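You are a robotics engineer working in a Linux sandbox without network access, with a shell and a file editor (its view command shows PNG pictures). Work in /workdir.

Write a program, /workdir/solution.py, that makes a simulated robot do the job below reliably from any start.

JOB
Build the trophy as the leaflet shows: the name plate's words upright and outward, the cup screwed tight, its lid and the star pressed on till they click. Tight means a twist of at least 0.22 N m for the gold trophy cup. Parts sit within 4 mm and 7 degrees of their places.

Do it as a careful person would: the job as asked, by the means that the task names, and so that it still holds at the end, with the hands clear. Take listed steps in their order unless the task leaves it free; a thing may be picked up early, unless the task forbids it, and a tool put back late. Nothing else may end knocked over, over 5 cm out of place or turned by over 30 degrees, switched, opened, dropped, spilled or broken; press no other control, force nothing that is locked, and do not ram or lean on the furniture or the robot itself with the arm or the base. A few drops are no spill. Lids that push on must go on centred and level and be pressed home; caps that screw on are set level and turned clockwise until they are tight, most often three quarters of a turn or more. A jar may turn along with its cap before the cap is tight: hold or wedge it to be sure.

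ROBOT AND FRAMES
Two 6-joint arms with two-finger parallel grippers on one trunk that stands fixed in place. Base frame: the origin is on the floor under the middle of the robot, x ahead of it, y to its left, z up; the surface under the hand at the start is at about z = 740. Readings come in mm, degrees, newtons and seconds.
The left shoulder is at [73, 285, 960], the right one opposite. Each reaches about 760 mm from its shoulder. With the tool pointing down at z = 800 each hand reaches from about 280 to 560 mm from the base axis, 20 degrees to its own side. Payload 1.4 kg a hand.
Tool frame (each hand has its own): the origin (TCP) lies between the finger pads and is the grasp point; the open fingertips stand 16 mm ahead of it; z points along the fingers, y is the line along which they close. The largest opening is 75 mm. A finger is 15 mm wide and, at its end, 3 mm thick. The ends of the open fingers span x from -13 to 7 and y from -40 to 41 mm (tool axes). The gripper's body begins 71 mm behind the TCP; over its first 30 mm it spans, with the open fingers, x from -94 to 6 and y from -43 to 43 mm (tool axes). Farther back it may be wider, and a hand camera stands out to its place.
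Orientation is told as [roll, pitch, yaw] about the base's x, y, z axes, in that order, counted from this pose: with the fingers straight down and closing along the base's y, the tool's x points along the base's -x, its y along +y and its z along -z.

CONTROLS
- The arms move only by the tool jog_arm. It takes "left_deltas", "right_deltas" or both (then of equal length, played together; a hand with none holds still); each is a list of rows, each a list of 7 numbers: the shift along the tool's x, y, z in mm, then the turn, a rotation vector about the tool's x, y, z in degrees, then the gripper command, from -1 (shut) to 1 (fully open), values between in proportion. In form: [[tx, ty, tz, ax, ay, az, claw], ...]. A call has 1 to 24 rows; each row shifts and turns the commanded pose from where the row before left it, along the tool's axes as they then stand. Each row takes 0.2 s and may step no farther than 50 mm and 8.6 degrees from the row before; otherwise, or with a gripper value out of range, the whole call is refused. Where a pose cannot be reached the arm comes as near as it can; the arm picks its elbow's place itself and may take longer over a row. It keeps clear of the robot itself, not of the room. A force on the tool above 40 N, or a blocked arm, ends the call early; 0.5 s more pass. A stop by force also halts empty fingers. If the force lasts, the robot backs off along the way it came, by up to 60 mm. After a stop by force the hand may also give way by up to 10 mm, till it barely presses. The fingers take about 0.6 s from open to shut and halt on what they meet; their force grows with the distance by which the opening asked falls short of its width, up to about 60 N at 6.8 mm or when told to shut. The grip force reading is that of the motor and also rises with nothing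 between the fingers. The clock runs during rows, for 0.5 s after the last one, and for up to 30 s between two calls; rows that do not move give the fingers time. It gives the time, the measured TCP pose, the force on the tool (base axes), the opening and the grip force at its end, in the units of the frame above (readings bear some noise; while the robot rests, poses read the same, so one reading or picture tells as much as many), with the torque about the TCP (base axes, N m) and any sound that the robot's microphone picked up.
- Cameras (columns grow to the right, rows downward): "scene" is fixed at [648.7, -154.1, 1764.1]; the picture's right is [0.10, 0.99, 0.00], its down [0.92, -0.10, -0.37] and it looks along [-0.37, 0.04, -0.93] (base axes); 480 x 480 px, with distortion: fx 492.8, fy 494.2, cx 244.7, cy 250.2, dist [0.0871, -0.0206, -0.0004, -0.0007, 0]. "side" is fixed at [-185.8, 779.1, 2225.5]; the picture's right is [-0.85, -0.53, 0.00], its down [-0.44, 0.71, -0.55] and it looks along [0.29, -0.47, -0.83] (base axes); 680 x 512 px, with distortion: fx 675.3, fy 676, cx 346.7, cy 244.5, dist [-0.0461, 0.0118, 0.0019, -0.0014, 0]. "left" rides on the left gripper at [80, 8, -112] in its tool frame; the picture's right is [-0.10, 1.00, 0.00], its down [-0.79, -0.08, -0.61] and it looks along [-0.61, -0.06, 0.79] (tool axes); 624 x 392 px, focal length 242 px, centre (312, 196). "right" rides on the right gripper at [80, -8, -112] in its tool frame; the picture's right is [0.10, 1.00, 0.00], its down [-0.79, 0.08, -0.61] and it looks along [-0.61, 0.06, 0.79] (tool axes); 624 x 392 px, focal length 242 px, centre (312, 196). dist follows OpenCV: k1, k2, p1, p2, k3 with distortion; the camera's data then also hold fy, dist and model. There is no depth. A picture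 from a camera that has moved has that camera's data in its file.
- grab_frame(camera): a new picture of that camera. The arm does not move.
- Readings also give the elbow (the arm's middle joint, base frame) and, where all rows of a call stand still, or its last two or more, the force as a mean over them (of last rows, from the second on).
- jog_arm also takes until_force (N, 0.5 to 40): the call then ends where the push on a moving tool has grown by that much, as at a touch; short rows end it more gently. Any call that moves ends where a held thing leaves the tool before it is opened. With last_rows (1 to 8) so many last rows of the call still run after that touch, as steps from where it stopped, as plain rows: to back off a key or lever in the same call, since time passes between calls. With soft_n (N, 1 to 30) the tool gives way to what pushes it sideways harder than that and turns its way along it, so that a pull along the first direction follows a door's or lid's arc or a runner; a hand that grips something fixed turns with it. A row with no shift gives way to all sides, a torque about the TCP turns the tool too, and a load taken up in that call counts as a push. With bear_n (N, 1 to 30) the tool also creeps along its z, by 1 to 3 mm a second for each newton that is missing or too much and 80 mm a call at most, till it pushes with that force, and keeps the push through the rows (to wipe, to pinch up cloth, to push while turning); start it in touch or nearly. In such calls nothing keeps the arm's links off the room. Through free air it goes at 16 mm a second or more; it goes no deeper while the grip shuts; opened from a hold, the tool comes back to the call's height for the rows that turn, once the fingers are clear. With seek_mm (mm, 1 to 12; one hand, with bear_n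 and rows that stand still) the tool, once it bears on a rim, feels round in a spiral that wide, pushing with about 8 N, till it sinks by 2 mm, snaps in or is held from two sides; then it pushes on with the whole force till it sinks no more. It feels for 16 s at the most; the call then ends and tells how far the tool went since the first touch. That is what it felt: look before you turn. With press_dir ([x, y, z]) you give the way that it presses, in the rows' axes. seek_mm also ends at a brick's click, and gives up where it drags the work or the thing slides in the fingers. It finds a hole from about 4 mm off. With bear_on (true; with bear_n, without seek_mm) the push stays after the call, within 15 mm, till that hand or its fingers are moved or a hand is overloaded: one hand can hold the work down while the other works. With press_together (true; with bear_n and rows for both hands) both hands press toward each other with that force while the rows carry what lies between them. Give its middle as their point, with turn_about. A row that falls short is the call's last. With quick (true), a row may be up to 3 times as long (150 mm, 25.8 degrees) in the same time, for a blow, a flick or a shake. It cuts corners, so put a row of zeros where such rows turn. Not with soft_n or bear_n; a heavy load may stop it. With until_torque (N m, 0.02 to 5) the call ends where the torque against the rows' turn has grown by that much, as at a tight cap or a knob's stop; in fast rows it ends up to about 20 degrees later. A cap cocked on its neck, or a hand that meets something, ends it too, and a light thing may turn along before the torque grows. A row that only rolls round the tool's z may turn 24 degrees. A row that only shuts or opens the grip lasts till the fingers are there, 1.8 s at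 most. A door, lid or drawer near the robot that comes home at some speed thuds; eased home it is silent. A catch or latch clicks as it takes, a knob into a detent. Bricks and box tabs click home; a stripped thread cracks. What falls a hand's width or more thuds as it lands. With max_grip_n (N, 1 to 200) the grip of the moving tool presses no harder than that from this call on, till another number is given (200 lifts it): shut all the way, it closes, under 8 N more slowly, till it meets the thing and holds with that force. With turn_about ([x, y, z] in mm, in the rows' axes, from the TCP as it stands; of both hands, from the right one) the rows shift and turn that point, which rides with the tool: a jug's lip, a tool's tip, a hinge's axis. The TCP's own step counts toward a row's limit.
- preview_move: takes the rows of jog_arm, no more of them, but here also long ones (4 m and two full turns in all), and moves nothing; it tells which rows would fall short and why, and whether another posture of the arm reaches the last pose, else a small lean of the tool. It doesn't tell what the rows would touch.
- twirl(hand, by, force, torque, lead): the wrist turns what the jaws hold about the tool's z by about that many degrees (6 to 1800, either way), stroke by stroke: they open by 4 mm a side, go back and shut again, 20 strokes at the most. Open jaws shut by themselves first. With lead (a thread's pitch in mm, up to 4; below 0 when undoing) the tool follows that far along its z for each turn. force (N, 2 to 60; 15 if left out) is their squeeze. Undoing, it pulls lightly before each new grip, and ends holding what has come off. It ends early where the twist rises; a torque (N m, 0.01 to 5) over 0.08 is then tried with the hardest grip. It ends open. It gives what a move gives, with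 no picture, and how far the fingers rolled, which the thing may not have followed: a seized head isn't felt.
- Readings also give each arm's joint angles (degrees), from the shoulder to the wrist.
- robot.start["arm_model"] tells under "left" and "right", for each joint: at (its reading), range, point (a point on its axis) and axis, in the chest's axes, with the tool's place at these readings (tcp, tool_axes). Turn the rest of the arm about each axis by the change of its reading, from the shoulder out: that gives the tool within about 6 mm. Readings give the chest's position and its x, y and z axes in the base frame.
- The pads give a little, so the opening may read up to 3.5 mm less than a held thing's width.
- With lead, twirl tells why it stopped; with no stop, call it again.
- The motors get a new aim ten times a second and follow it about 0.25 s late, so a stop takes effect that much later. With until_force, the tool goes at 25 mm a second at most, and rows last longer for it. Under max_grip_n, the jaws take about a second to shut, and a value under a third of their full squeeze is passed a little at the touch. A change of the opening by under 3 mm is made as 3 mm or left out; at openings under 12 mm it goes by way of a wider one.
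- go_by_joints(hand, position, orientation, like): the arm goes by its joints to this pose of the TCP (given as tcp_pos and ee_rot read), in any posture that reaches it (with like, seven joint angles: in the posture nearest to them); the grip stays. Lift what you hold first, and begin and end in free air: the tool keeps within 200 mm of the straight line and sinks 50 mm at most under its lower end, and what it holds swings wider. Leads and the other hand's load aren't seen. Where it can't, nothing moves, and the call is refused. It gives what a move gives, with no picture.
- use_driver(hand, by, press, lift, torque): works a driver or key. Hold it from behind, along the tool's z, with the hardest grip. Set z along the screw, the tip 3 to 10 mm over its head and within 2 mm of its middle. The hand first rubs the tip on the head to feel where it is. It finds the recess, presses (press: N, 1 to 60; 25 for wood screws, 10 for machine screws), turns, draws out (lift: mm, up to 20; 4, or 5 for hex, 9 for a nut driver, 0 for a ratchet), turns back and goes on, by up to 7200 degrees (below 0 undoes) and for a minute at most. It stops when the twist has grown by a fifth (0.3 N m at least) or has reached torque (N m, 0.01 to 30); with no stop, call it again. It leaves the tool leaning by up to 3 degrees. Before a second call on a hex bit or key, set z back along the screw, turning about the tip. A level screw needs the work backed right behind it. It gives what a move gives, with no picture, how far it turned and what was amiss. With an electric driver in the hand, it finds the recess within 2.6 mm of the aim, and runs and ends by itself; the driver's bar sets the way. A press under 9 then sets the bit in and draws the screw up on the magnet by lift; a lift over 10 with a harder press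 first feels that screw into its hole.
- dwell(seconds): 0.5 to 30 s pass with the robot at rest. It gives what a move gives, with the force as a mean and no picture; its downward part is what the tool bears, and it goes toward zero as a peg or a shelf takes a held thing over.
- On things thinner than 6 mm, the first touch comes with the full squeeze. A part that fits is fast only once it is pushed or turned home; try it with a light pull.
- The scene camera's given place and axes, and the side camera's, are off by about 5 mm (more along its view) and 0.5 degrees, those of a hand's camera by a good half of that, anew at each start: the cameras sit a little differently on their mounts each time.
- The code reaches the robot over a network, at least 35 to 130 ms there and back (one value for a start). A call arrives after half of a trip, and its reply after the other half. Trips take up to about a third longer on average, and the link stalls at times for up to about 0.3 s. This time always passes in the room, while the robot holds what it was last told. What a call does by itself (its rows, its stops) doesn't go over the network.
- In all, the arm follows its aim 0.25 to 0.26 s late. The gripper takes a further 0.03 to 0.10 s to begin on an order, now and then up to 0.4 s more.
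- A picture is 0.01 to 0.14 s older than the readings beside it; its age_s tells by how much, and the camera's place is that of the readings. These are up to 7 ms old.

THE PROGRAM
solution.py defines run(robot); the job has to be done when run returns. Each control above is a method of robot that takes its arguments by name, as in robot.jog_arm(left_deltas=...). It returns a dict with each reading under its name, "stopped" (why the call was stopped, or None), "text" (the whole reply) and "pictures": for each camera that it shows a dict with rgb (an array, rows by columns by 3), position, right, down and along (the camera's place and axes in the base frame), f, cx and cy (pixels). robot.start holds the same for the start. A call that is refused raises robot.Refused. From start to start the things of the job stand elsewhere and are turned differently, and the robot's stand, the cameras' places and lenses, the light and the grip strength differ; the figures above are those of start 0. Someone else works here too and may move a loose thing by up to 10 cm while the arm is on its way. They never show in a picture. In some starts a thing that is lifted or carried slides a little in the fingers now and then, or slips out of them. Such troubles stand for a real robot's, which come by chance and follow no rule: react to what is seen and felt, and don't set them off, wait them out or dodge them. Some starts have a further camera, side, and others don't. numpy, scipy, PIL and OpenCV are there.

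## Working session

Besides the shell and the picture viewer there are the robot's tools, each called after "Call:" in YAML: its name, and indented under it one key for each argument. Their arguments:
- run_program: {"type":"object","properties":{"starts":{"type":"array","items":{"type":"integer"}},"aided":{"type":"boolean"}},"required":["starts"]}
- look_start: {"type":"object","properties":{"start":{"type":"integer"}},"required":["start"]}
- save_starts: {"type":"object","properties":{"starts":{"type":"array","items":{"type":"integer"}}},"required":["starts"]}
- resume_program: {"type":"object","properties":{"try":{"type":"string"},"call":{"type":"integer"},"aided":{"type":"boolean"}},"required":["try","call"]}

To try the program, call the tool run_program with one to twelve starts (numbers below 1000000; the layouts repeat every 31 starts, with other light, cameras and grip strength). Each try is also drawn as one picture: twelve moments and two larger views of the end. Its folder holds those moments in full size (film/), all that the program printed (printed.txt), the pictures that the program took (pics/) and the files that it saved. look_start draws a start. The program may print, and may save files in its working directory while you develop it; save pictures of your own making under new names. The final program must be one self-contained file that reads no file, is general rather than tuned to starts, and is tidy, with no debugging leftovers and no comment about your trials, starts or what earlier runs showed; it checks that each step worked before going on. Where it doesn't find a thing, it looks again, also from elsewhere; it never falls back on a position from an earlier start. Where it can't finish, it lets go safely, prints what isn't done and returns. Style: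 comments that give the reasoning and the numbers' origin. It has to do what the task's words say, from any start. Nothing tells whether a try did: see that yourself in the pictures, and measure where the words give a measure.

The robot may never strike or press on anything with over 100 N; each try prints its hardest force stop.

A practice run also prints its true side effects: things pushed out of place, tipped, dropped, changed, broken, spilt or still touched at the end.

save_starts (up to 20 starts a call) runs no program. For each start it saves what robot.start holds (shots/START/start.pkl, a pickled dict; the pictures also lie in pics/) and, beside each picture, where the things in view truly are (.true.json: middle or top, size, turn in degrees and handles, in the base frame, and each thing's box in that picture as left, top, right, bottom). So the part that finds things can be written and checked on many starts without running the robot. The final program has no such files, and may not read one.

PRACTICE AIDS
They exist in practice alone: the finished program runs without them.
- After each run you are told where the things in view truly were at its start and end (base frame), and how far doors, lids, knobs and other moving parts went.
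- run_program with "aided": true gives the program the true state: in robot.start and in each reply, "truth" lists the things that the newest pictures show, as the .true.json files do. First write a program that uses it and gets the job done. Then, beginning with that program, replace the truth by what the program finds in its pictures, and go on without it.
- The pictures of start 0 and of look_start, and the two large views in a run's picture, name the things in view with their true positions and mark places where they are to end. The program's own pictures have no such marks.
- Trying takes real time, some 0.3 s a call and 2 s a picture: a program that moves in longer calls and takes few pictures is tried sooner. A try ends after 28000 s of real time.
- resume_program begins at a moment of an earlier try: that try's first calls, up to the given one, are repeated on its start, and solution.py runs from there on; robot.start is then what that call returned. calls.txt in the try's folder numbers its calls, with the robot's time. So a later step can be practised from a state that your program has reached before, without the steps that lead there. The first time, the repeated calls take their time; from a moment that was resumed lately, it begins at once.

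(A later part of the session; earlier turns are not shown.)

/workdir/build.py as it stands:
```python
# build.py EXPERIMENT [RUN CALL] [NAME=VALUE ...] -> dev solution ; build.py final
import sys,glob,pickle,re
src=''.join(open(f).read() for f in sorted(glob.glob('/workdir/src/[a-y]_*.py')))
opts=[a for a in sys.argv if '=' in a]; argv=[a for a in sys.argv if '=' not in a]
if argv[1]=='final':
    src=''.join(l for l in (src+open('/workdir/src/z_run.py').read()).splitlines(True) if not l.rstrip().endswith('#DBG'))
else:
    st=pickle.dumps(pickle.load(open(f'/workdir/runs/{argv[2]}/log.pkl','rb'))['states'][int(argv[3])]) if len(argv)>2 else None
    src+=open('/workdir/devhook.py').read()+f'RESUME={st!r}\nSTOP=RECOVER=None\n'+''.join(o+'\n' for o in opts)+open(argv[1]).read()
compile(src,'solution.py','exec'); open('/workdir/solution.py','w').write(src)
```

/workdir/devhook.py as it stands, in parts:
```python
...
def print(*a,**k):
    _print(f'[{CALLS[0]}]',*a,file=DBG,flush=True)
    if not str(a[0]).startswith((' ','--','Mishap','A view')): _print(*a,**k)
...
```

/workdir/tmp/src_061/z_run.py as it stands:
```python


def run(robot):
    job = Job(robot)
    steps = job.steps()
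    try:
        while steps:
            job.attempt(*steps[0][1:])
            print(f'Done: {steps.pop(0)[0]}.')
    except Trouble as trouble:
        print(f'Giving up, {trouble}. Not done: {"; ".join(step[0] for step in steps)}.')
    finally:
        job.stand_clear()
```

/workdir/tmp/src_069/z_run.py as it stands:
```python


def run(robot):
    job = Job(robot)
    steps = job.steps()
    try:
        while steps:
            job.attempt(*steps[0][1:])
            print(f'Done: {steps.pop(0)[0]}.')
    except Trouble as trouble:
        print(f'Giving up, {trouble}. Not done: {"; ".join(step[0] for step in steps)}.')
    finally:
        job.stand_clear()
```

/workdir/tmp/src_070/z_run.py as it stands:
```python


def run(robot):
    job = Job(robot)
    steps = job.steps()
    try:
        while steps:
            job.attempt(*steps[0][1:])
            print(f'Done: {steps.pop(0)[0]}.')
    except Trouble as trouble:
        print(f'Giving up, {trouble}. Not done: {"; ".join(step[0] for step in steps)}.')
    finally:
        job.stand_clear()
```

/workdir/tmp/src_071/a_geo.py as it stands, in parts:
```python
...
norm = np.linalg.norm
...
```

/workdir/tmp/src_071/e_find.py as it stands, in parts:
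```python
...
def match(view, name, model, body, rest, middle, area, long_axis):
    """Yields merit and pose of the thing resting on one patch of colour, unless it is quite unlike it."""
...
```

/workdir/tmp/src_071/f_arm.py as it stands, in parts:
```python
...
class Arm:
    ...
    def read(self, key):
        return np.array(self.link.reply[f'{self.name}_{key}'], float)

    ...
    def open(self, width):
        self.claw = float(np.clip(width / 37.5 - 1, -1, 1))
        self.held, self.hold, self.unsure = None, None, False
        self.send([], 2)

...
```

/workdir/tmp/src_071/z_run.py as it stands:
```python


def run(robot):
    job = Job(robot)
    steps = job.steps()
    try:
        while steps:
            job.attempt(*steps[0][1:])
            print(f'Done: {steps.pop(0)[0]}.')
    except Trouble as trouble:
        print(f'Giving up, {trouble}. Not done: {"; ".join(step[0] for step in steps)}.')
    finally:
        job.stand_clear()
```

```bash
cd /workdir && cat src/j_job.py
```

```text
# ---------------------------------------------------------------------------------------------
# The job.
# ---------------------------------------------------------------------------------------------

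CUP_TURNING = Grip(54, 2, 55.2, 60, 20, np.arange(0, -360, -10), [0])


class Job(Handler):
    def __init__(self, robot):
        super().__init__(robot)
        self.turned, self.twists = 0, []        # how far the cup has been turned, and the twists read on the way

    def near_arm(self):
        return min(self.arms, key=self.radius)

    def radius(self, arm):
        return norm((place(self.poses['base']) - shoulder(arm.side))[:2])

    def site_prices(self, spots):
        """How ill each spot suits the building: cup, lid and star need an upright tool high over it."""
        prices = []
        for arm in self.arms:
            radius = norm((spots - shoulder(arm.side))[:, :2], axis=1)
            # An upright tool reaches that high from about 220 to 345 mm out; a part beyond 570 mm has to be relayed.
            far = sum(norm((place(T) - shoulder(arm.side))[:2]) > 570
                      for name, T in self.poses.items() if name in ROUND)
            prices.append(((radius - 285) / 35) ** 2 + 0.7 * far)
        # The survey measures the arms over the parts, so they are less true far out to the sides.
        return np.min(prices, 0) + lack(380, abs(spots[:, 1]), 80)

    def plate_plan(self):
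        return self.plan('plate', self.poses['base'][None] @ SEATS['plate'], rises=(0, 45), skip=('base',))

    def site_for_plate(self):
        """A pose for the base in which the plate can be brought to its holder, if possible on a good site."""
        here = self.poses['base']
        spots, spare = self.free_spots('base', 66)
        # Should the base be shifted while one hand holds the plate, the other has to be able to reach it.
        farthest = np.max([norm((spots - shoulder(arm.side))[:, :2], axis=1) for arm in self.arms], 0)
        prices = np.minimum(self.site_prices(spots), 12) + lack(spare, 90, 30) + np.minimum(lack(520, farthest, 25), 20)
        try:
            for patience in range(20):
                self.note('base', None)
                wish = self.plan('plate', all_ways(spots, SEATS['plate']), np.repeat(prices, len(ANY_WAY)), (0, 45))
                if wish is None:
                    break
                site = wish.target @ inverse(SEATS['plate'])
                self.note('base', site)
                fitting = self.plate_plan()
                self.note('base', here)
                moving = self.plan('base', site @ turn(Z, ANY_WAY))
                if fitting and moving and fitting.cost < wish.cost + 2 and moving.cost < 4 + patience:
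                    return site
                prices[norm(spots - place(site), axis=1) < 70] += 5
        finally:
            self.note('base', here)
        return None

    def turn_base_for_plate(self):
        """Moves and turns the base, unless the plate can easily be put in as it stands."""
        plan = self.plate_plan()
        easy = plan and plan.cost < (8 if plan.arm.held else 5 + plan.grip.price)
        if easy and norm(place(plan.target) - shoulder(plan.arm.side)) < 560:
            return
        site = self.site_for_plate()
        for _ in range(0 if site is None else 2):
            self.move('base', site @ turn(Z, ANY_WAY), 30 * (ANY_WAY > 0))
            if norm(rotvec(site @ inverse(self.poses['base']))) < 10:
                break

    def ensure_site(self):
        """Keeps the base where an arm can finish the trophy, with room for it to wander in the screwing."""
        slack = 35 if 'stem' in self.built else 15 * ('drum' in self.built)
        for _ in range(3):
            if 220 - slack < self.radius(self.near_arm()) < 345 + slack:
                return
            spots, spare = self.free_spots('base', 66)
            prices = self.site_prices(spots) + lack(spare, 70, 30)
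            self.move('base', all_ways(spots), np.repeat(prices, len(ANY_WAY)))

    # --- Feeling a part in ---------------------------------------------------------------------

    def lead(self, arm, *poses, pace=2):
        """Leads the held part through these poses; where it can't follow, it presses with 0.5 N a mm."""
        arm.line(*(pose @ inverse(arm.hold) for pose in poses), pace=pace, free=False)

    def present(self, arm, pose):
        """Brings the held part's underside as exactly as can be to that pose, in free air."""
        arm.settle(pose @ inverse(arm.hold), place(arm.hold))

    def slot_plate(self, arm, seat, side):
        """Feeds the plate into its slot, first the lower corner on that side. Tells whether it went in.

        The slot has well under a mm of play, but its back is the block's face, which stands from
        18 mm (the rails' tops) to 25 mm over the seat: each corner in turn is leant on that.
        """
        corner = np.array([31.0 * side, 1, 0])

        def pose(out, back, up, dip=6, lead=2):
            """That corner's offset from its place, and the degrees by which it dips and leads toward the block."""
            slant = turn(Z, side * lead) @ turn(Y, side * dip) @ turn(X, 1.5)
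            return seat @ shift(side * out, back, up) @ about(corner, slant)

        def reached():
            return (carry(inverse(seat) @ arm.pose @ arm.hold, corner) - corner) * [side, 1, 1]

        def back_out():
            self.lead(arm, pose(-2.5, min(reached()[1], 0) - 1, 28, 3, 0), pace=4)
            return False

        for _ in range(3):
            self.present(arm, pose(-2.5, -4, 22))
            if 20.3 < reached()[2] < 23.5:
                break
        print('    before', reached())  #DBG
        self.lead(arm, pose(-2.5, 2.5, 22))
        face = reached()[1]
        print('    leant', reached(), arm.force)  #DBG
        if not -2.3 < face < 3.3:
            return back_out()
        # Down the face, then along it till the corner meets the end of the slot.
        self.lead(arm, pose(-2.5, face + 1.5, 21), pose(-2.5, face + 1.5, 14.5), pose(5, face + 1.5, 14.5))
        end = reached()[0]
        print('    corner', reached(), arm.force)  #DBG
        if end > 3.5 or reached()[2] > 16.3:
            return back_out()
        # The other corner is swung against the face, and dips in.
        self.lead(arm, pose(end + 1, face + 1, 14.5), pose(end + 1, face + 1, 14.5, lead=-2),
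                  pose(end, face + 1, 8, dip=2, lead=-1.5))
        print('    both', reached(), arm.force)  #DBG
        if place(inverse(seat) @ arm.pose @ arm.hold)[2] > 13.5:
            return back_out()
        self.lead(arm, seat @ shift(*reached()[:2] * [side, 1], 0), pace=3)
        print('    home', reached(), arm.force)  #DBG
        return reached()[2] < 4 or back_out()

    def insert_plate(self):
        if self.lies('plate'):
            self.regrip_plate()
        self.turn_base_for_plate()
        mark('base')  #DBG
        plan = self.plate_plan()
        if plan is None:
            raise Trouble('there is no way to bring the plate to its holder')
        arm = plan.arm
        self.fetch('plate', plan)
        self.travel(arm, shift(45 * Z) @ self.poses['base'] @ SEATS['plate'] @ inverse(arm.hold))
        mark('hover')  #DBG
        # Taken by its faces, straight from the stand, the plate is seen edge on and can't be read.
        if arm.grip.width > 2 and self.read_plate(arm) < 1:
            arm.unsure = True
            raise Trouble('the plate is held the wrong way round')
        for side in (1, -1) * 3:
            self.present(arm, self.locate(arm, 'base') @ SEATS['plate'] @ shift(0, -5, 30))
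            seat = self.locate(arm, 'base') @ SEATS['plate']
            if self.plate_plan() is None:
                raise Trouble('the plate has shifted in the fingers')
            if self.slot_plate(arm, seat, side):
                return self.release(arm, SEATS['plate'])
        raise Trouble('the plate does not go into its holder')

    def release(self, arm, seat):
        """Lets go of the held part on the trophy, and checks that it is on that seat, if need be from all sides."""
        name, self.lost_at = arm.held, place(self.poses['base'] @ seat)
        top = max(self.top('base'), carry(arm.pose @ arm.hold, MODELS[name].points)[:, 2].max())
        self.let_go(arm, top)
        self.room.posts[name] = [(*self.lost_at[:2], 30, top)]
        views = itertools.chain([self.observe(arm)], self.circle_round(arm, self.lost_at))
        if not any(self.seated(view, name, seat) for view in views):
            raise Trouble(f'the {name} is not seen on its seat')
        self.build(name, seat)

    def find_hole(self, arm, entry):
        """Taps the held part down lightly here and there round the entry pose, till it sinks in.

        Returns the pose at which it entered. The holes have about 1 mm of play, and the arm lands
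        about as far from its aim; so each tap goes where the odds are best after the misses so far.
        """
        def offset():
            return place(arm.pose @ arm.hold) - place(entry)

        def tap(aim, level):
            self.present(arm, shift(*aim, level + 4.5) @ entry)
            before = offset()
            self.lead(arm, shift(*aim, level - 4.5) @ entry, pace=2.5)
            print('    tap', aim, before, offset(), arm.force)  #DBG
            return before, offset()

        # A first tap beside the hole tells the height at which the part is stopped.
        aim = 5 * arm.pose[:2, 1]
        touch = tap(aim, 0)[1]
        level, drift = touch[2] - 0.5, 0.4 * (touch[:2] - aim)
        # A picture errs mostly along its line of sight, so that height also tells where the hole is. What
        # is left is about a pixel or two (1.5 mm), with a long tail for a camera that is a degree askew.
        sight = place(entry) - place(arm.rig.camera(arm.q))
        grid = np.moveaxis(np.mgrid[-6:6.01:0.25, -6:6.01:0.25], 0, -1)
        odds = (1 + (norm(grid - 0.6 * level * sight[:2] / sight[2], axis=2) / 1.5) ** 2) ** -2
        for misses in range(32):
            if misses > 1:
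                self.observe(arm)               # each tap may swivel the part a little between the pads
            aim = grid[np.unravel_index(cv2.GaussianBlur(odds, (0, 0), 3).argmax(), odds.shape)] - drift
            before, touch = tap(aim, level)
            middle = (before + touch)[:2] / 2
            if touch[2] < level - 1.3:
                self.lead(arm, shift(*middle, level - 7) @ entry)
                print('    deeper', offset(), arm.force)  #DBG
                if offset()[2] < level - 3:
                    return shift(*middle, level) @ entry
            level += 0.4 * (touch[2] - level)
            drift += 0.3 * (touch[:2] - aim - drift)
            for spot in (middle, touch[:2]):
                odds *= 1 - 0.65 * np.exp(-norm(grid - spot, axis=2) ** 2)
        arm.unsure = True
        raise Trouble(f'the {arm.held} does not go in')

    def lower(self, arm, entry, way):
        """Leads the held part that far down from the entry pose, in stages, so that nothing is forced."""
        def depth():
            return (place(entry) - place(arm.pose @ arm.hold))[2]

        def sinks(stage, aside):
            goal = min(depth() + stage, way)
            self.lead(arm, shift(aside - (goal + 1) * Z) @ entry, pace=stage / 3)
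            print('    lower', aside[:2], goal, place(arm.pose @ arm.hold) - place(entry), arm.force)  #DBG
            return depth() > goal - 2 - stage / 5

        # A part may catch on the rod's upper 26 mm; it is then lifted and tried a little aside.
        for aside in np.vstack([np.zeros(3), circle(1.2, 0, 4), circle(2, 0, 6), circle(3, 0, 6)]):
            if aside.any():
                self.lead(arm, shift(aside + (2 - depth()) * Z) @ entry)
            while sinks(6, aside):
                if depth() > min(way - 3.2, 26):
                    while depth() < way - 5.2 and sinks(16, np.zeros(3)):
                        pass
                    return
        raise Trouble(f'the {arm.held} is caught on the way down')

    def bring(self, name, height, lean, spins=ANY_WAY):
        """Fetches a part, by way of a nearer spot if need be, and holds it over the trophy."""
        for relays in range(5):
            # Farther out than 430 mm an arm stops too unsurely to find a hole.
            near = self.near_arm()
            arms = [arm for arm in self.arms if arm is near or self.radius(arm) < 430]
            grasps = self.grasps(name, arms, GRIPS[name][:1])
            entries = self.poses['base'] @ shift(height * Z) @ turn(Z, np.array(spins))
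            plan = self.plan(name, entries, rises=(0, 25, -10), skip=('base', 'rod'), lean=lean, grasps=grasps)
            # An awkward posture is also a less well measured one, so a second handling pays.
            if plan and (plan.cost < 4 or relays or plan.arm.held):
                break
            if self.lies(name):
                self.hand_over(name, [near] if name == 'star' else self.arms)
            else:
                self.relay(name, [near])
        else:
            raise Trouble(f'the {name} cannot be brought to the trophy')
        arm = plan.arm
        print('  bring', name, arm.name, round(plan.cost, 1), round(angle(plan.tool[:3, 2], -Z)), round(self.radius(arm)))  #DBG
        self.fetch(name, plan)
        self.travel(arm, shift(25 * Z) @ plan.target @ inverse(arm.hold))
        entry = inverse(self.poses['base']) @ plan.target
        self.present(arm, shift(10 * Z) @ self.over(arm, entry))
        return arm, self.over(arm, entry)

    def over(self, arm, entry):
        """A pose given in the base's frame, placed by a fresh picture of the trophy."""
        point = carry(self.locate(arm, 'base'), place(entry))
        return at(point, self.poses['base'] @ entry)

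    def thread(self, name):
        """Leads a part down the rod to its seat, or till the rod's tip is 8 mm from the palm."""
        self.ensure_site()
        arm, entry = self.bring(name, ROD_TIP, 25)
        mark('over ' + name)  #DBG
        entry = self.find_hole(arm, entry)
        tool = entry @ inverse(arm.hold)
        room = (carry(inverse(tool), place(entry))[2] + 71 - 8) / -tool[2, 2]       # the palm is 71 mm behind the TCP
        self.lower(arm, entry, min(ROD_TIP - SEATS[name][2, 3], room))
        self.release(arm, SEATS[name])

    def slip_into_dish(self, arm, entry, side):
        """Dips the column's foot on that side into the dish, whose round wall centres it. Tells whether it went in.

        Tapped on the rim, the column would swivel between the pads. At a slant of 8 degrees, the most that
        the rod inside allows, that edge is 2.7 mm lower than its middle and goes in without a touch.
        """
        way = side * arm.pose[:3, 1] * [1, 1, 0]

        def pose(along, down, slant):
            edge = place(entry) + 19.5 * way
            return shift(along * way - down * Z) @ about(edge, twist(slant * np.cross(Z, way))) @ entry

        self.present(arm, pose(-7, -3, 8))
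        self.lead(arm, pose(-7, 3.5, 8))
        print('    dipped', place(arm.pose @ arm.hold) - place(entry), arm.force)  #DBG
        self.lead(arm, pose(3.5, 4, 8))
        print('    wall', place(arm.pose @ arm.hold) - place(entry), arm.force)  #DBG
        self.lead(arm, pose(3.5, 4, 8), pose(3, 5, 0), pose(1, 9, 0))
        print('    down', place(arm.pose @ arm.hold) - place(entry), arm.force)  #DBG
        return (place(entry) - place(arm.pose @ arm.hold))[2] > 4.5

    def place_column(self):
        """The column is wide enough to go over the rod unaided, but has to find the dish, whose rim is 8 mm high."""
        self.ensure_site()
        arm, entry = self.bring('column', ROD_TIP, 25)
        mark('over column')  #DBG
        rim = SEATS['column'][2, 3] + 8
        for side, aside in zip((1, -1) * 4, (0, 0, 2, -2, -2, 2, 4, -4)):
            self.lead(arm, at([*entry[:2, 3], TABLE + rim + 10], entry), pace=8)
            entry = at(carry(self.locate(arm, 'base'), rim * Z) + aside * np.cross(arm.pose[:3, 1], Z), entry)
            if self.slip_into_dish(arm, entry, side):
                return self.release(arm, SEATS['column'])
        arm.unsure = True
        raise Trouble('the column does not go into the dish')

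    # --- The cup, its lid and the star ---------------------------------------------------------

    def place_cup(self):
        self.ensure_site()
        arm, entry = self.bring('cup', ROD_TIP, 25)
        mark('over cup')  #DBG
        self.find_hole(arm, entry)
        self.release(arm, self.seat('cup'))

    def best_stroke(self):
        """The arm, and the tool's poses in the cup's frame, for the longest clockwise turn up to 180 degrees."""
        cup = self.poses['base'] @ self.built['cup']
        tools = CUP_TURNING.tools_for(cup)
        best = (-np.inf,)
        for arm in self.arms:
            cost = self.strain(arm, [tools, shift(3 * Z) @ tools], 75, ('base', 'rod'))
            for first, length in itertools.product(range(36), range(5, 20)):
                span = (first + np.arange(length)) % 36
                if (worth := (3 - cost[span]).sum()) > best[0]:
                    best = worth, arm, inverse(cup) @ tools[span]
        if len(best) == 1:
            raise Trouble('the cup is out of reach for turning')
        return best[1:]

    def screw_cup(self):
        """Turns the cup, stroke by stroke, till the twist is well over 0.22 N m.

        The base would turn along at 0.15 N m, so the hand bears down on it meanwhile. It then slips
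        at about 0.5 N m, which also keeps the thread from being forced.
        """
        arm, tools = self.best_stroke()
        self.park(arm.other)
        arm.open(75)
        self.travel(arm, backed(self.poses['base'] @ self.built['cup'] @ tools[0], self.top('base')))
        twists, base, limit = self.twists, self.poses['base'], self.turned + 360 * (THREAD + 3)
        while self.turned < limit:
            cup = self.take_cup(arm, at(place(self.locate(arm, 'base')), base), tools[0])
            for first in range(0, len(tools) - 1, 3):
                goals = cup @ tools[first:first + 4]
                arm.push = -(12 if self.turned < 360 * (THREAD - 1) else 18) * Z
                arm.line(*goals, pace=12, free=False)
                self.turned += 10 * (len(goals) - 1)
                twists.append(arm.read('torque')[2])
                # The first turn is loose, so it shows what the joints' friction adds to the reading.
                tight = min(twists[-2:]) - np.median(twists[:12]) > 0.3
                print('    twist', self.turned, twists[-1], round((arm.command - arm.motors)[5], 1), arm.force, place(arm.pose) - place(goals[-1]))  #DBG
                # A base that walks round one of its corners drags the hand aside, and would tip.
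                if tight or norm((place(arm.pose) - place(goals[-1]))[:2]) > 7.5:
                    break
            arm.press(0)
            arm.open(75)
            self.built['cup'] = shift(max(THREAD - self.turned / 360, 0) * Z) @ SEATS['cup']
            if tight:
                return self.let_go(arm, self.top('base'))
            arm.line(*shift((place(arm.pose) - place(goals[-1])) * [1, 1, 0]) @ cup @ tools[:first + 4][::-1], pace=15)
        raise Trouble('the cup does not come tight')

    def press_home(self, arm, name):
        """Bears down harder and harder till the click is heard."""
        for newtons in range(10, 56, 5):
            if 'snap' not in arm.heard:
                arm.press(newtons)
                print('    press', newtons, arm.force, place(arm.pose), arm.heard)  #DBG
        arm.press(0)
        if 'snap' not in arm.heard:
            raise Trouble(f'the {name} does not click')
        self.clicked.add(name)

    def fit_lid(self):
        self.face_arm()
        arm, entry = self.bring('lid', SEATS['lid'][2, 3] + 6, 15)
        mark('over lid')  #DBG
        arm.heard = ''
        self.find_hole(arm, entry)
        self.press_home(arm, 'lid')
        self.release(arm, SEATS['lid'])

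    def face_arm(self):
        """Turns the trophy by its cup, clockwise, till the plate faces the nearer arm or away from it."""
        for _ in range(4):
            self.ensure_site()
            arm = self.near_arm()
            self.read_heading(arm)
            base = self.poses['base']
            degrees = (heading(base[:3, 1]) - heading(place(base) - shoulder(arm.side)) + 30) % 180 - 30
            if degrees < 30:
                return
            turner, tools = self.best_stroke()
            spare = max(len(tools) - round(degrees / 10) - 1, 0)
            tools = tools[spare // 2:len(tools) - (spare + 1) // 2]
            self.park(turner.other)
            if turner.held:
                self.put_away(turner)
            turner.open(75)
            self.travel(turner, backed(base @ self.built['cup'] @ tools[0], self.top('base')))
            cup = self.take_cup(turner, self.locate(turner, 'base'), tools[0])
            turner.line(*cup @ tools, pace=8, free=False)
            self.let_go(turner, self.top('base'))
        raise Trouble('the trophy does not turn')

    def take_cup(self, arm, base, tool):
        """Shuts the jaws on the cup's rim. Returns the cup's pose, at the height at which the hand has come to rest."""
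        cup = base @ self.built['cup']
        arm.settle(cup @ tool)
        if abs(arm.shut(CUP_TURNING.squeeze) - CUP_TURNING.width + 1) > 3:
            raise Trouble('the fingers did not close on the cup as they should')
        return shift((arm.pose - cup @ tool)[2, 3] * Z) @ cup

    def fit_star(self):
        self.face_arm()
        arm, entry = self.bring('star', SEATS['star'][2, 3] + 8, 34, [0, 180])
        mark('over star')  #DBG
        arm.heard = ''
        entry = self.find_hole(arm, entry)
        self.press_home(arm, 'star')
        self.release(arm, at(place(SEATS['star']), inverse(self.poses['base']) @ entry))

    def attempt(self, part, step, *arguments):
        """Does a step; after a mishap it takes stock and, unless its part is in place by then, begins again."""
        for tries in range(8):
            try:
                if tries and self.poses:
                    self.recover(part, tries > 1)
                if part not in self.built:
                    step(*arguments)
                return
            except (Trouble, self.link.robot.Refused) as trouble:
                print(f'Mishap: {trouble}.')
                print(' ' + '>'.join(f.name for f in traceback.extract_tb(sys.exc_info()[2])[1:])); tr(self, *TT); mark('mishap')  #DBG
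        raise Trouble('too many mishaps')

    def steps(self):
        """What the leaflet asks, in its order: (what is then done, the part that it adds, the step, its arguments)."""
        return [('kit found', None, self.survey),
                ('name plate put in', 'plate', self.insert_plate),
                ('drum put on', 'drum', self.thread, 'drum'),
                ('dish put on', 'dish', self.thread, 'dish'),
                ('column put on', 'column', self.place_column),
                ('top put on', 'top', self.thread, 'top'),
                ('stem put on', 'stem', self.thread, 'stem'),
                ('cup put on', 'cup', self.place_cup),
                ('cup screwed tight', None, self.screw_cup),
                ('lid pressed on', 'lid', self.fit_lid),
                ('star pressed on', 'star', self.fit_star)]

    def stand_clear(self):
        """Sets down whatever is still held, and takes both hands away."""
        for arm in self.arms:
            for action in (self.retreat, lambda arm: arm.held and self.put_away(arm), self.park):
                try:
                    action(arm)
                except (Trouble, self.link.robot.Refused) as trouble:
                    print(f'Mishap: {trouble}.')
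```

```bash
cd /workdir && cat sh.py | head -40; ls; ls runs 2>/dev/null | tail -30
```

```text
# sh.py RUN FROM TO [regex to keep] : compact debug listing
import sys,re
run,a,b=sys.argv[1],int(sys.argv[2]),int(sys.argv[3]); pat=sys.argv[4] if len(sys.argv)>4 else '.'; part=sys.argv[5].split(',') if len(sys.argv)>5 else []
for l in open(f'/workdir/runs/{run}/dbg.txt'):
    m=re.match(r'\[(\d+)\] (.*)',l)
    if not m or not a<=int(m[1])<=b or re.match(r'\s*(call \d|-- mishap)',m[2]): continue
    t=m[2].strip()
    if t.startswith('truth'):
        t=' '.join(p.strip() for p in t[6:].split('|') if p.split()[0] in part)
        if not t: continue
        t='truth '+t.replace('.0','')
    elif not re.search(pat,t): continue
    t=re.sub(r'(-?\d+\.\d{3,})',lambda k:f'{float(k[1]):.1f}',t); t=re.sub(r'\[([-\d. e+]+)\]',lambda k:'['+' '.join(f'{float(x):.1f}'.rstrip('0').rstrip('.').replace('-0','0') if abs(float(x))<.05 else f'{float(x):.1f}'.rstrip('0').rstrip('.') for x in k[1].split())+']',t)
    print(m[1],re.sub(' +',' ',t).replace('the commanded pose is now the measured one','')[:170])
build.py
cal1.py
cal2.py
cal3.py
cal4.py
dev.py
dev2.py
devhook.py
ed.py
ex1.py
ex10.py
ex11.py
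ex12.py
ex13.py
ex14.py
ex15.py
ex16.py
ex2.py
ex3.py
ex4.py
ex5.py
ex6.py
ex7.py
ex8.py
ex9.py
kin.py
kin2.py
lab.py
mont.py
pics
runs
seg0.py
sh.py
shots
show.sh
solution.py
src
start0
summ.py
tmp
truth.py
vis0.py
x1.py
x10.py
x11.py
x12.py
x13.py
x14.py
x2.py
x3.py
x4.py
x5.py
x6.py
x7.py
x8.py
x9.py
065_start5
065_start6
065_start8
065_start9
066_start4
067_start4
068_start4
069_start3
070_start14
070_start16
070_start17
070_start18
070_start19
070_start2
070_start20
070_start21
070_start3
070_start4
071_start117
071_start149
071_start182
071_start186
071_start224
071_start260
071_start292
071_start336
071_start370
071_start387
071_start53
071_start85
```

```bash
cd /workdir && cat > tmp/w20.py <<'EOF'
import re,glob,numpy as np,collections
def nums(s): return [np.array([float(x) for x in k.split()]) for k in re.findall(r'\[([-\d. e+]+)\]',s)]
S=[]
for d in sorted(glob.glob('runs/0[67]*_start*')):
    n=int(d.split('/')[1][:3])
    if n<62: continue
    try: L=open(d+'/dbg.txt').read().splitlines()
    except: continue
    cur=[];name=None
    for l in L:
        m=re.match(r'\[(\d+)\] (.*)',l)
        if not m: continue
        t=m[2].strip()
        if t.startswith('bring'): name=t.split()[1]; cur=[]
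        elif t.startswith('tap'):
            v=nums(t); 
            if len(v)>=4: cur.append(v)
        elif t.startswith('deeper') and cur:
            v=nums(t)
            S.append((d,name,list(cur),v[0]))
print(len(S))
by=collections.defaultdict(list)
for d,name,cur,dp in S: by[name].append(len(cur)-1)
for k,v in by.items(): print(k,len(v),np.mean(v).round(1),sorted(v)[::-1][:14])
# distance of the misses from where the part finally went in
for kinds in (('star',),('lid',),('cup',),('drum','dish','top'),('stem',)):
  print(kinds)
  for nm,w in (('before',0),('.25',.25),('middle',.5),('.75',.75),('touch',1)):
    D=[]
    for d,name,cur,dp in S:
        if name not in kinds: continue
        hole=dp[:2]
        for v in cur[1:-1]:
            D.append(np.linalg.norm((1-w)*v[1][:2]+w*v[2][:2]-hole))
    D=np.array(D); print('  ',nm,len(D),np.histogram(D,[0,.5,1,1.5,2,3,9])[0])
  D=np.array([np.linalg.norm(cur[-1][1][:2]-dp[:2]) for d,name,cur,dp in S if name in kinds]); print('   hit before',np.histogram(D,[0,.5,1,1.5,2,3,9])[0])
EOF
python tmp/w20.py
```

```text
220
drum 32 1.9 [14, 5, 4, 4, 3, 3, 2, 1, 1, 1, 1, 1, 1, 1]
dish 32 1.9 [20, 6, 4, 2, 1, 1, 1, 1, 1, 1, 1, 1, 1, 1]
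top 32 2.3 [20, 6, 6, 5, 3, 3, 3, 2, 2, 1, 1, 1, 1, 1]
stem 32 1.9 [17, 10, 3, 3, 1, 1, 1, 1, 1, 1, 1, 1, 1, 1]
cup 31 4.4 [17, 11, 9, 9, 8, 8, 8, 6, 6, 5, 5, 4, 4, 4]
lid 31 1.0 [2, 1, 1, 1, 1, 1, 1, 1, 1, 1, 1, 1, 1, 1]
star 30 3.2 [29, 7, 5, 4, 4, 3, 3, 3, 3, 3, 3, 2, 2, 2]
('star',)
   before 65 [ 6 11  6  8 14 20]
   .25 65 [ 5 14  9  9 10 18]
   middle 65 [ 6 14 12 11  7 15]
   .75 65 [ 3 16 14 14  7 11]
   touch 65 [ 6  9 20 12  7 11]
   hit before [7 8 9 3 3 0]
('lid',)
   before 1 [1 0 0 0 0 0]
   .25 1 [1 0 0 0 0 0]
   middle 1 [1 0 0 0 0 0]
   .75 1 [1 0 0 0 0 0]
   touch 1 [1 0 0 0 0 0]
   hit before [ 8 13  4  3  3  0]
('cup',)
   before 105 [12 19 19 18 29  8]
   .25 105 [ 8 23 16 22 29  7]
   middle 105 [ 3 20 22 22 31  7]
   .75 105 [ 5 14 19 24 34  9]
   touch 105 [ 4  8 17 30 36 10]
   hit before [ 8 11  5  2  4  1]
('drum', 'dish', 'top')
   before 97 [ 1  4  4 18 20 50]
   .25 97 [ 2  2 12 12 24 45]
   middle 97 [ 0  2 15 12 26 42]
   .75 97 [ 1  2 10 17 25 42]
   touch 97 [ 2  2 10 14 29 40]
   hit before [14 28 23 18 10  3]
('stem',)
   before 29 [ 0  4  4  1  6 14]
   .25 29 [ 1  2  4  2  6 14]
   middle 29 [ 0  4  2  3  4 16]
   .75 29 [ 0  2  3  3  4 17]
   touch 29 [ 0  2  0  5  2 20]
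   hit before [10 14  3  5  0  0]
```

```bash
cd /workdir && python build.py final && wc solution.py && grep -nE 'DBG|\btr\(|mark\(|truth|traceback|open\(.*\.(txt|png|pkl|json)|start ?[0-9]+|trial|earlier run' solution.py; awk 'length>120' solution.py | wc -l; python -m pyflakes solution.py 2>&1 | head; sed -n 1,140p solution.py
```

```text
  2380  15932 125695 solution.py
0
python3.13: No module named pyflakes
"""Builds the trophy with two soft arms and their hand cameras.

The arms read their poses some millimetres and degrees off, while the parts have about 1 mm of play. So:
1. Both arms look at the kit from several postures, which finds the parts and measures the arms' errors.
2. Each part is looked at again from close by before it is taken, and in the fingers afterwards.
3. The last millimetres are felt out: the plate along the block, the other parts by light taps.
4. A picture checks each part on its seat; the twist tells that the cup is tight, and a click that
   lid and star are home. After any mishap the robot takes stock and begins that step anew.
"""

import copy
import itertools
from collections import namedtuple
from functools import cached_property

import cv2
import numpy as np
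from scipy.optimize import linear_sum_assignment
from scipy.spatial.distance import cdist
from scipy.spatial.transform import Rotation

# ---------------------------------------------------------------------------------------------
# Geometry. Poses are 4 x 4 matrices; lengths are in mm, angles in degrees.
# ---------------------------------------------------------------------------------------------

TABLE = 740.0                                   # height of the work top, from the job sheet
X, Y, Z = np.eye(3)
DOWN = np.diag([-1.0, 1.0, -1.0, 1.0])          # the tool's axes at roll = pitch = yaw = 0
norm = np.linalg.norm


def shift(*offset):
    """A translation, given as three numbers or as a vector; an array of vectors gives an array of poses."""
    offset = np.asarray(offset[0] if len(offset) == 1 else offset, float)
    T = np.tile(np.eye(4), (*offset.shape[:-1], 1, 1))
    T[..., :3, 3] = offset
    return T


def turn(axis, degrees):
    """A rotation about a unit axis; an array of angles gives an array of poses."""
    a = np.radians(degrees)[..., None, None]
    K = np.zeros((4, 4))
    K[:3, :3] = np.cross(np.eye(3), axis)
    return np.eye(4) + np.sin(a) * K + (1 - np.cos(a)) * (K @ K)


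def twist(vector):
    """The rotation with this rotation vector."""
    T = np.eye(4)
    T[:3, :3] = Rotation.from_rotvec(vector, degrees=True).as_matrix()
    return T


def rotvec(T):
    return Rotation.from_matrix(T[..., :3, :3]).as_rotvec(degrees=True)


def inverse(T):
    return np.linalg.inv(T)


def place(T):
    return T[..., :3, 3]


def carry(T, points):
    return np.asarray(points, float) @ T[:3, :3].T + place(T)


def about(point, T):
    """The rotation T, made about the given point."""
    return shift(point) @ T @ shift(-np.asarray(point))


def at(point, T):
    """The orientation of T, put at the given point."""
    T = T.copy()
    T[:3, 3] = point
    return T


def between(A, B, part):
    """The pose that part of the way from A to B."""
    return at(place(A) + part * (place(B) - place(A)), twist(part * rotvec(B @ inverse(A))) @ A)


def heading(vector):
    return np.degrees(np.arctan2(vector[1], vector[0]))


def angle(u, v):
    return np.degrees(np.arctan2(norm(np.cross(u, v)), np.dot(u, v)))


def aligning(u, v):
    """The least rotation that brings direction u onto direction v."""
    axis = np.cross(u, v)
    return twist(axis / max(norm(axis), 1e-12) * angle(u, v))


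def wrap(degrees, period=360):
    return (degrees + period / 2) % period - period / 2


# ---------------------------------------------------------------------------------------------
# The arms' kinematics in closed form. Link lengths and joint ranges are those of
# robot.start["arm_model"], less its third joint, which is locked; the elbow is kept 8 degrees
# short of straight. side is 1 (left) or -1.
# ---------------------------------------------------------------------------------------------

RANGES = np.array([[-148, 173], [-88, 118], [22, 175], [-88, 88], [2, 178], [-118, 118]], float)
UPPER_ARM, FOREARM, WRIST_DROP = 264.0, np.array([245.0, 0, 60]), 74.0
WRIST_TO_TCP = np.array([-44.0, 0, -166.3])


def shoulder(side):
    return np.array([60.0, 300.0 * side, 960.0])


def chain(side, q):
    """Tool pose, joint places and joint axes for joint angles q (any leading shape)."""
    q = np.moveaxis(np.asarray(q, float), -1, 0)
    links = [(shoulder(side), -side * Z, q[0]), (20 * X, Y, q[1]), (UPPER_ARM * Z, Y, q[2] - 90),
             (FOREARM, Y, q[3] - 90), (-WRIST_DROP * Z, side * X, q[4] - 90), (0 * Z, side * Z, q[5])]
    T, places, axes = np.eye(4), [], []
    for offset, axis, degrees in links:
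        T = T @ shift(offset) @ turn(axis, degrees)
        places.append(place(T))
        axes.append(T[..., :3, :3] @ axis)
    return T @ shift(WRIST_TO_TCP) @ DOWN, np.stack(places, -2), np.stack(axes, -2)


def solve_joints(side, T):
    """Elbow-up joint angles for tool poses T (any leading shape); NaN where it is too far."""
    flange = T @ DOWN @ shift(-WRIST_TO_TCP)
    x, y, z = np.moveaxis(place(flange) - shoulder(side), -1, 0)
    azimuth = np.degrees(np.arctan2(y, x))
    M = turn(Z, -azimuth) @ flange
    pitch = np.arctan2(M[..., 0, 2], M[..., 2, 2])
```

```bash
cd /workdir && cat src/z_run.py; cat build.py
```

```text
def run(robot):
    job = Job(robot)
    steps = job.steps()
    try:
        while steps:
            job.attempt(*steps[0][1:])
            print(f'Done: {steps.pop(0)[0]}.')
    except Trouble as trouble:
        print(f'Giving up, {trouble}. Not done: {"; ".join(step[0] for step in steps)}.')
    finally:
        job.stand_clear()
# build.py EXPERIMENT [RUN CALL] [NAME=VALUE ...] -> dev solution ; build.py final
import sys,glob,pickle,re
src=''.join(open(f).read() for f in sorted(glob.glob('/workdir/src/[a-y]_*.py')))
opts=[a for a in sys.argv if '=' in a]; argv=[a for a in sys.argv if '=' not in a]
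if argv[1]=='final':
    src=''.join(l for l in (src+open('/workdir/src/z_run.py').read()).splitlines(True) if not l.rstrip().endswith('#DBG'))
else:
    st=pickle.dumps(pickle.load(open(f'/workdir/runs/{argv[2]}/log.pkl','rb'))['states'][int(argv[3])]) if len(argv)>2 else None
    src+=open('/workdir/devhook.py').read()+f'RESUME={st!r}\nSTOP=RECOVER=None\n'+''.join(o+'\n' for o in opts)+open(argv[1]).read()
compile(src,'solution.py','exec'); open('/workdir/solution.py','w').write(src)
```

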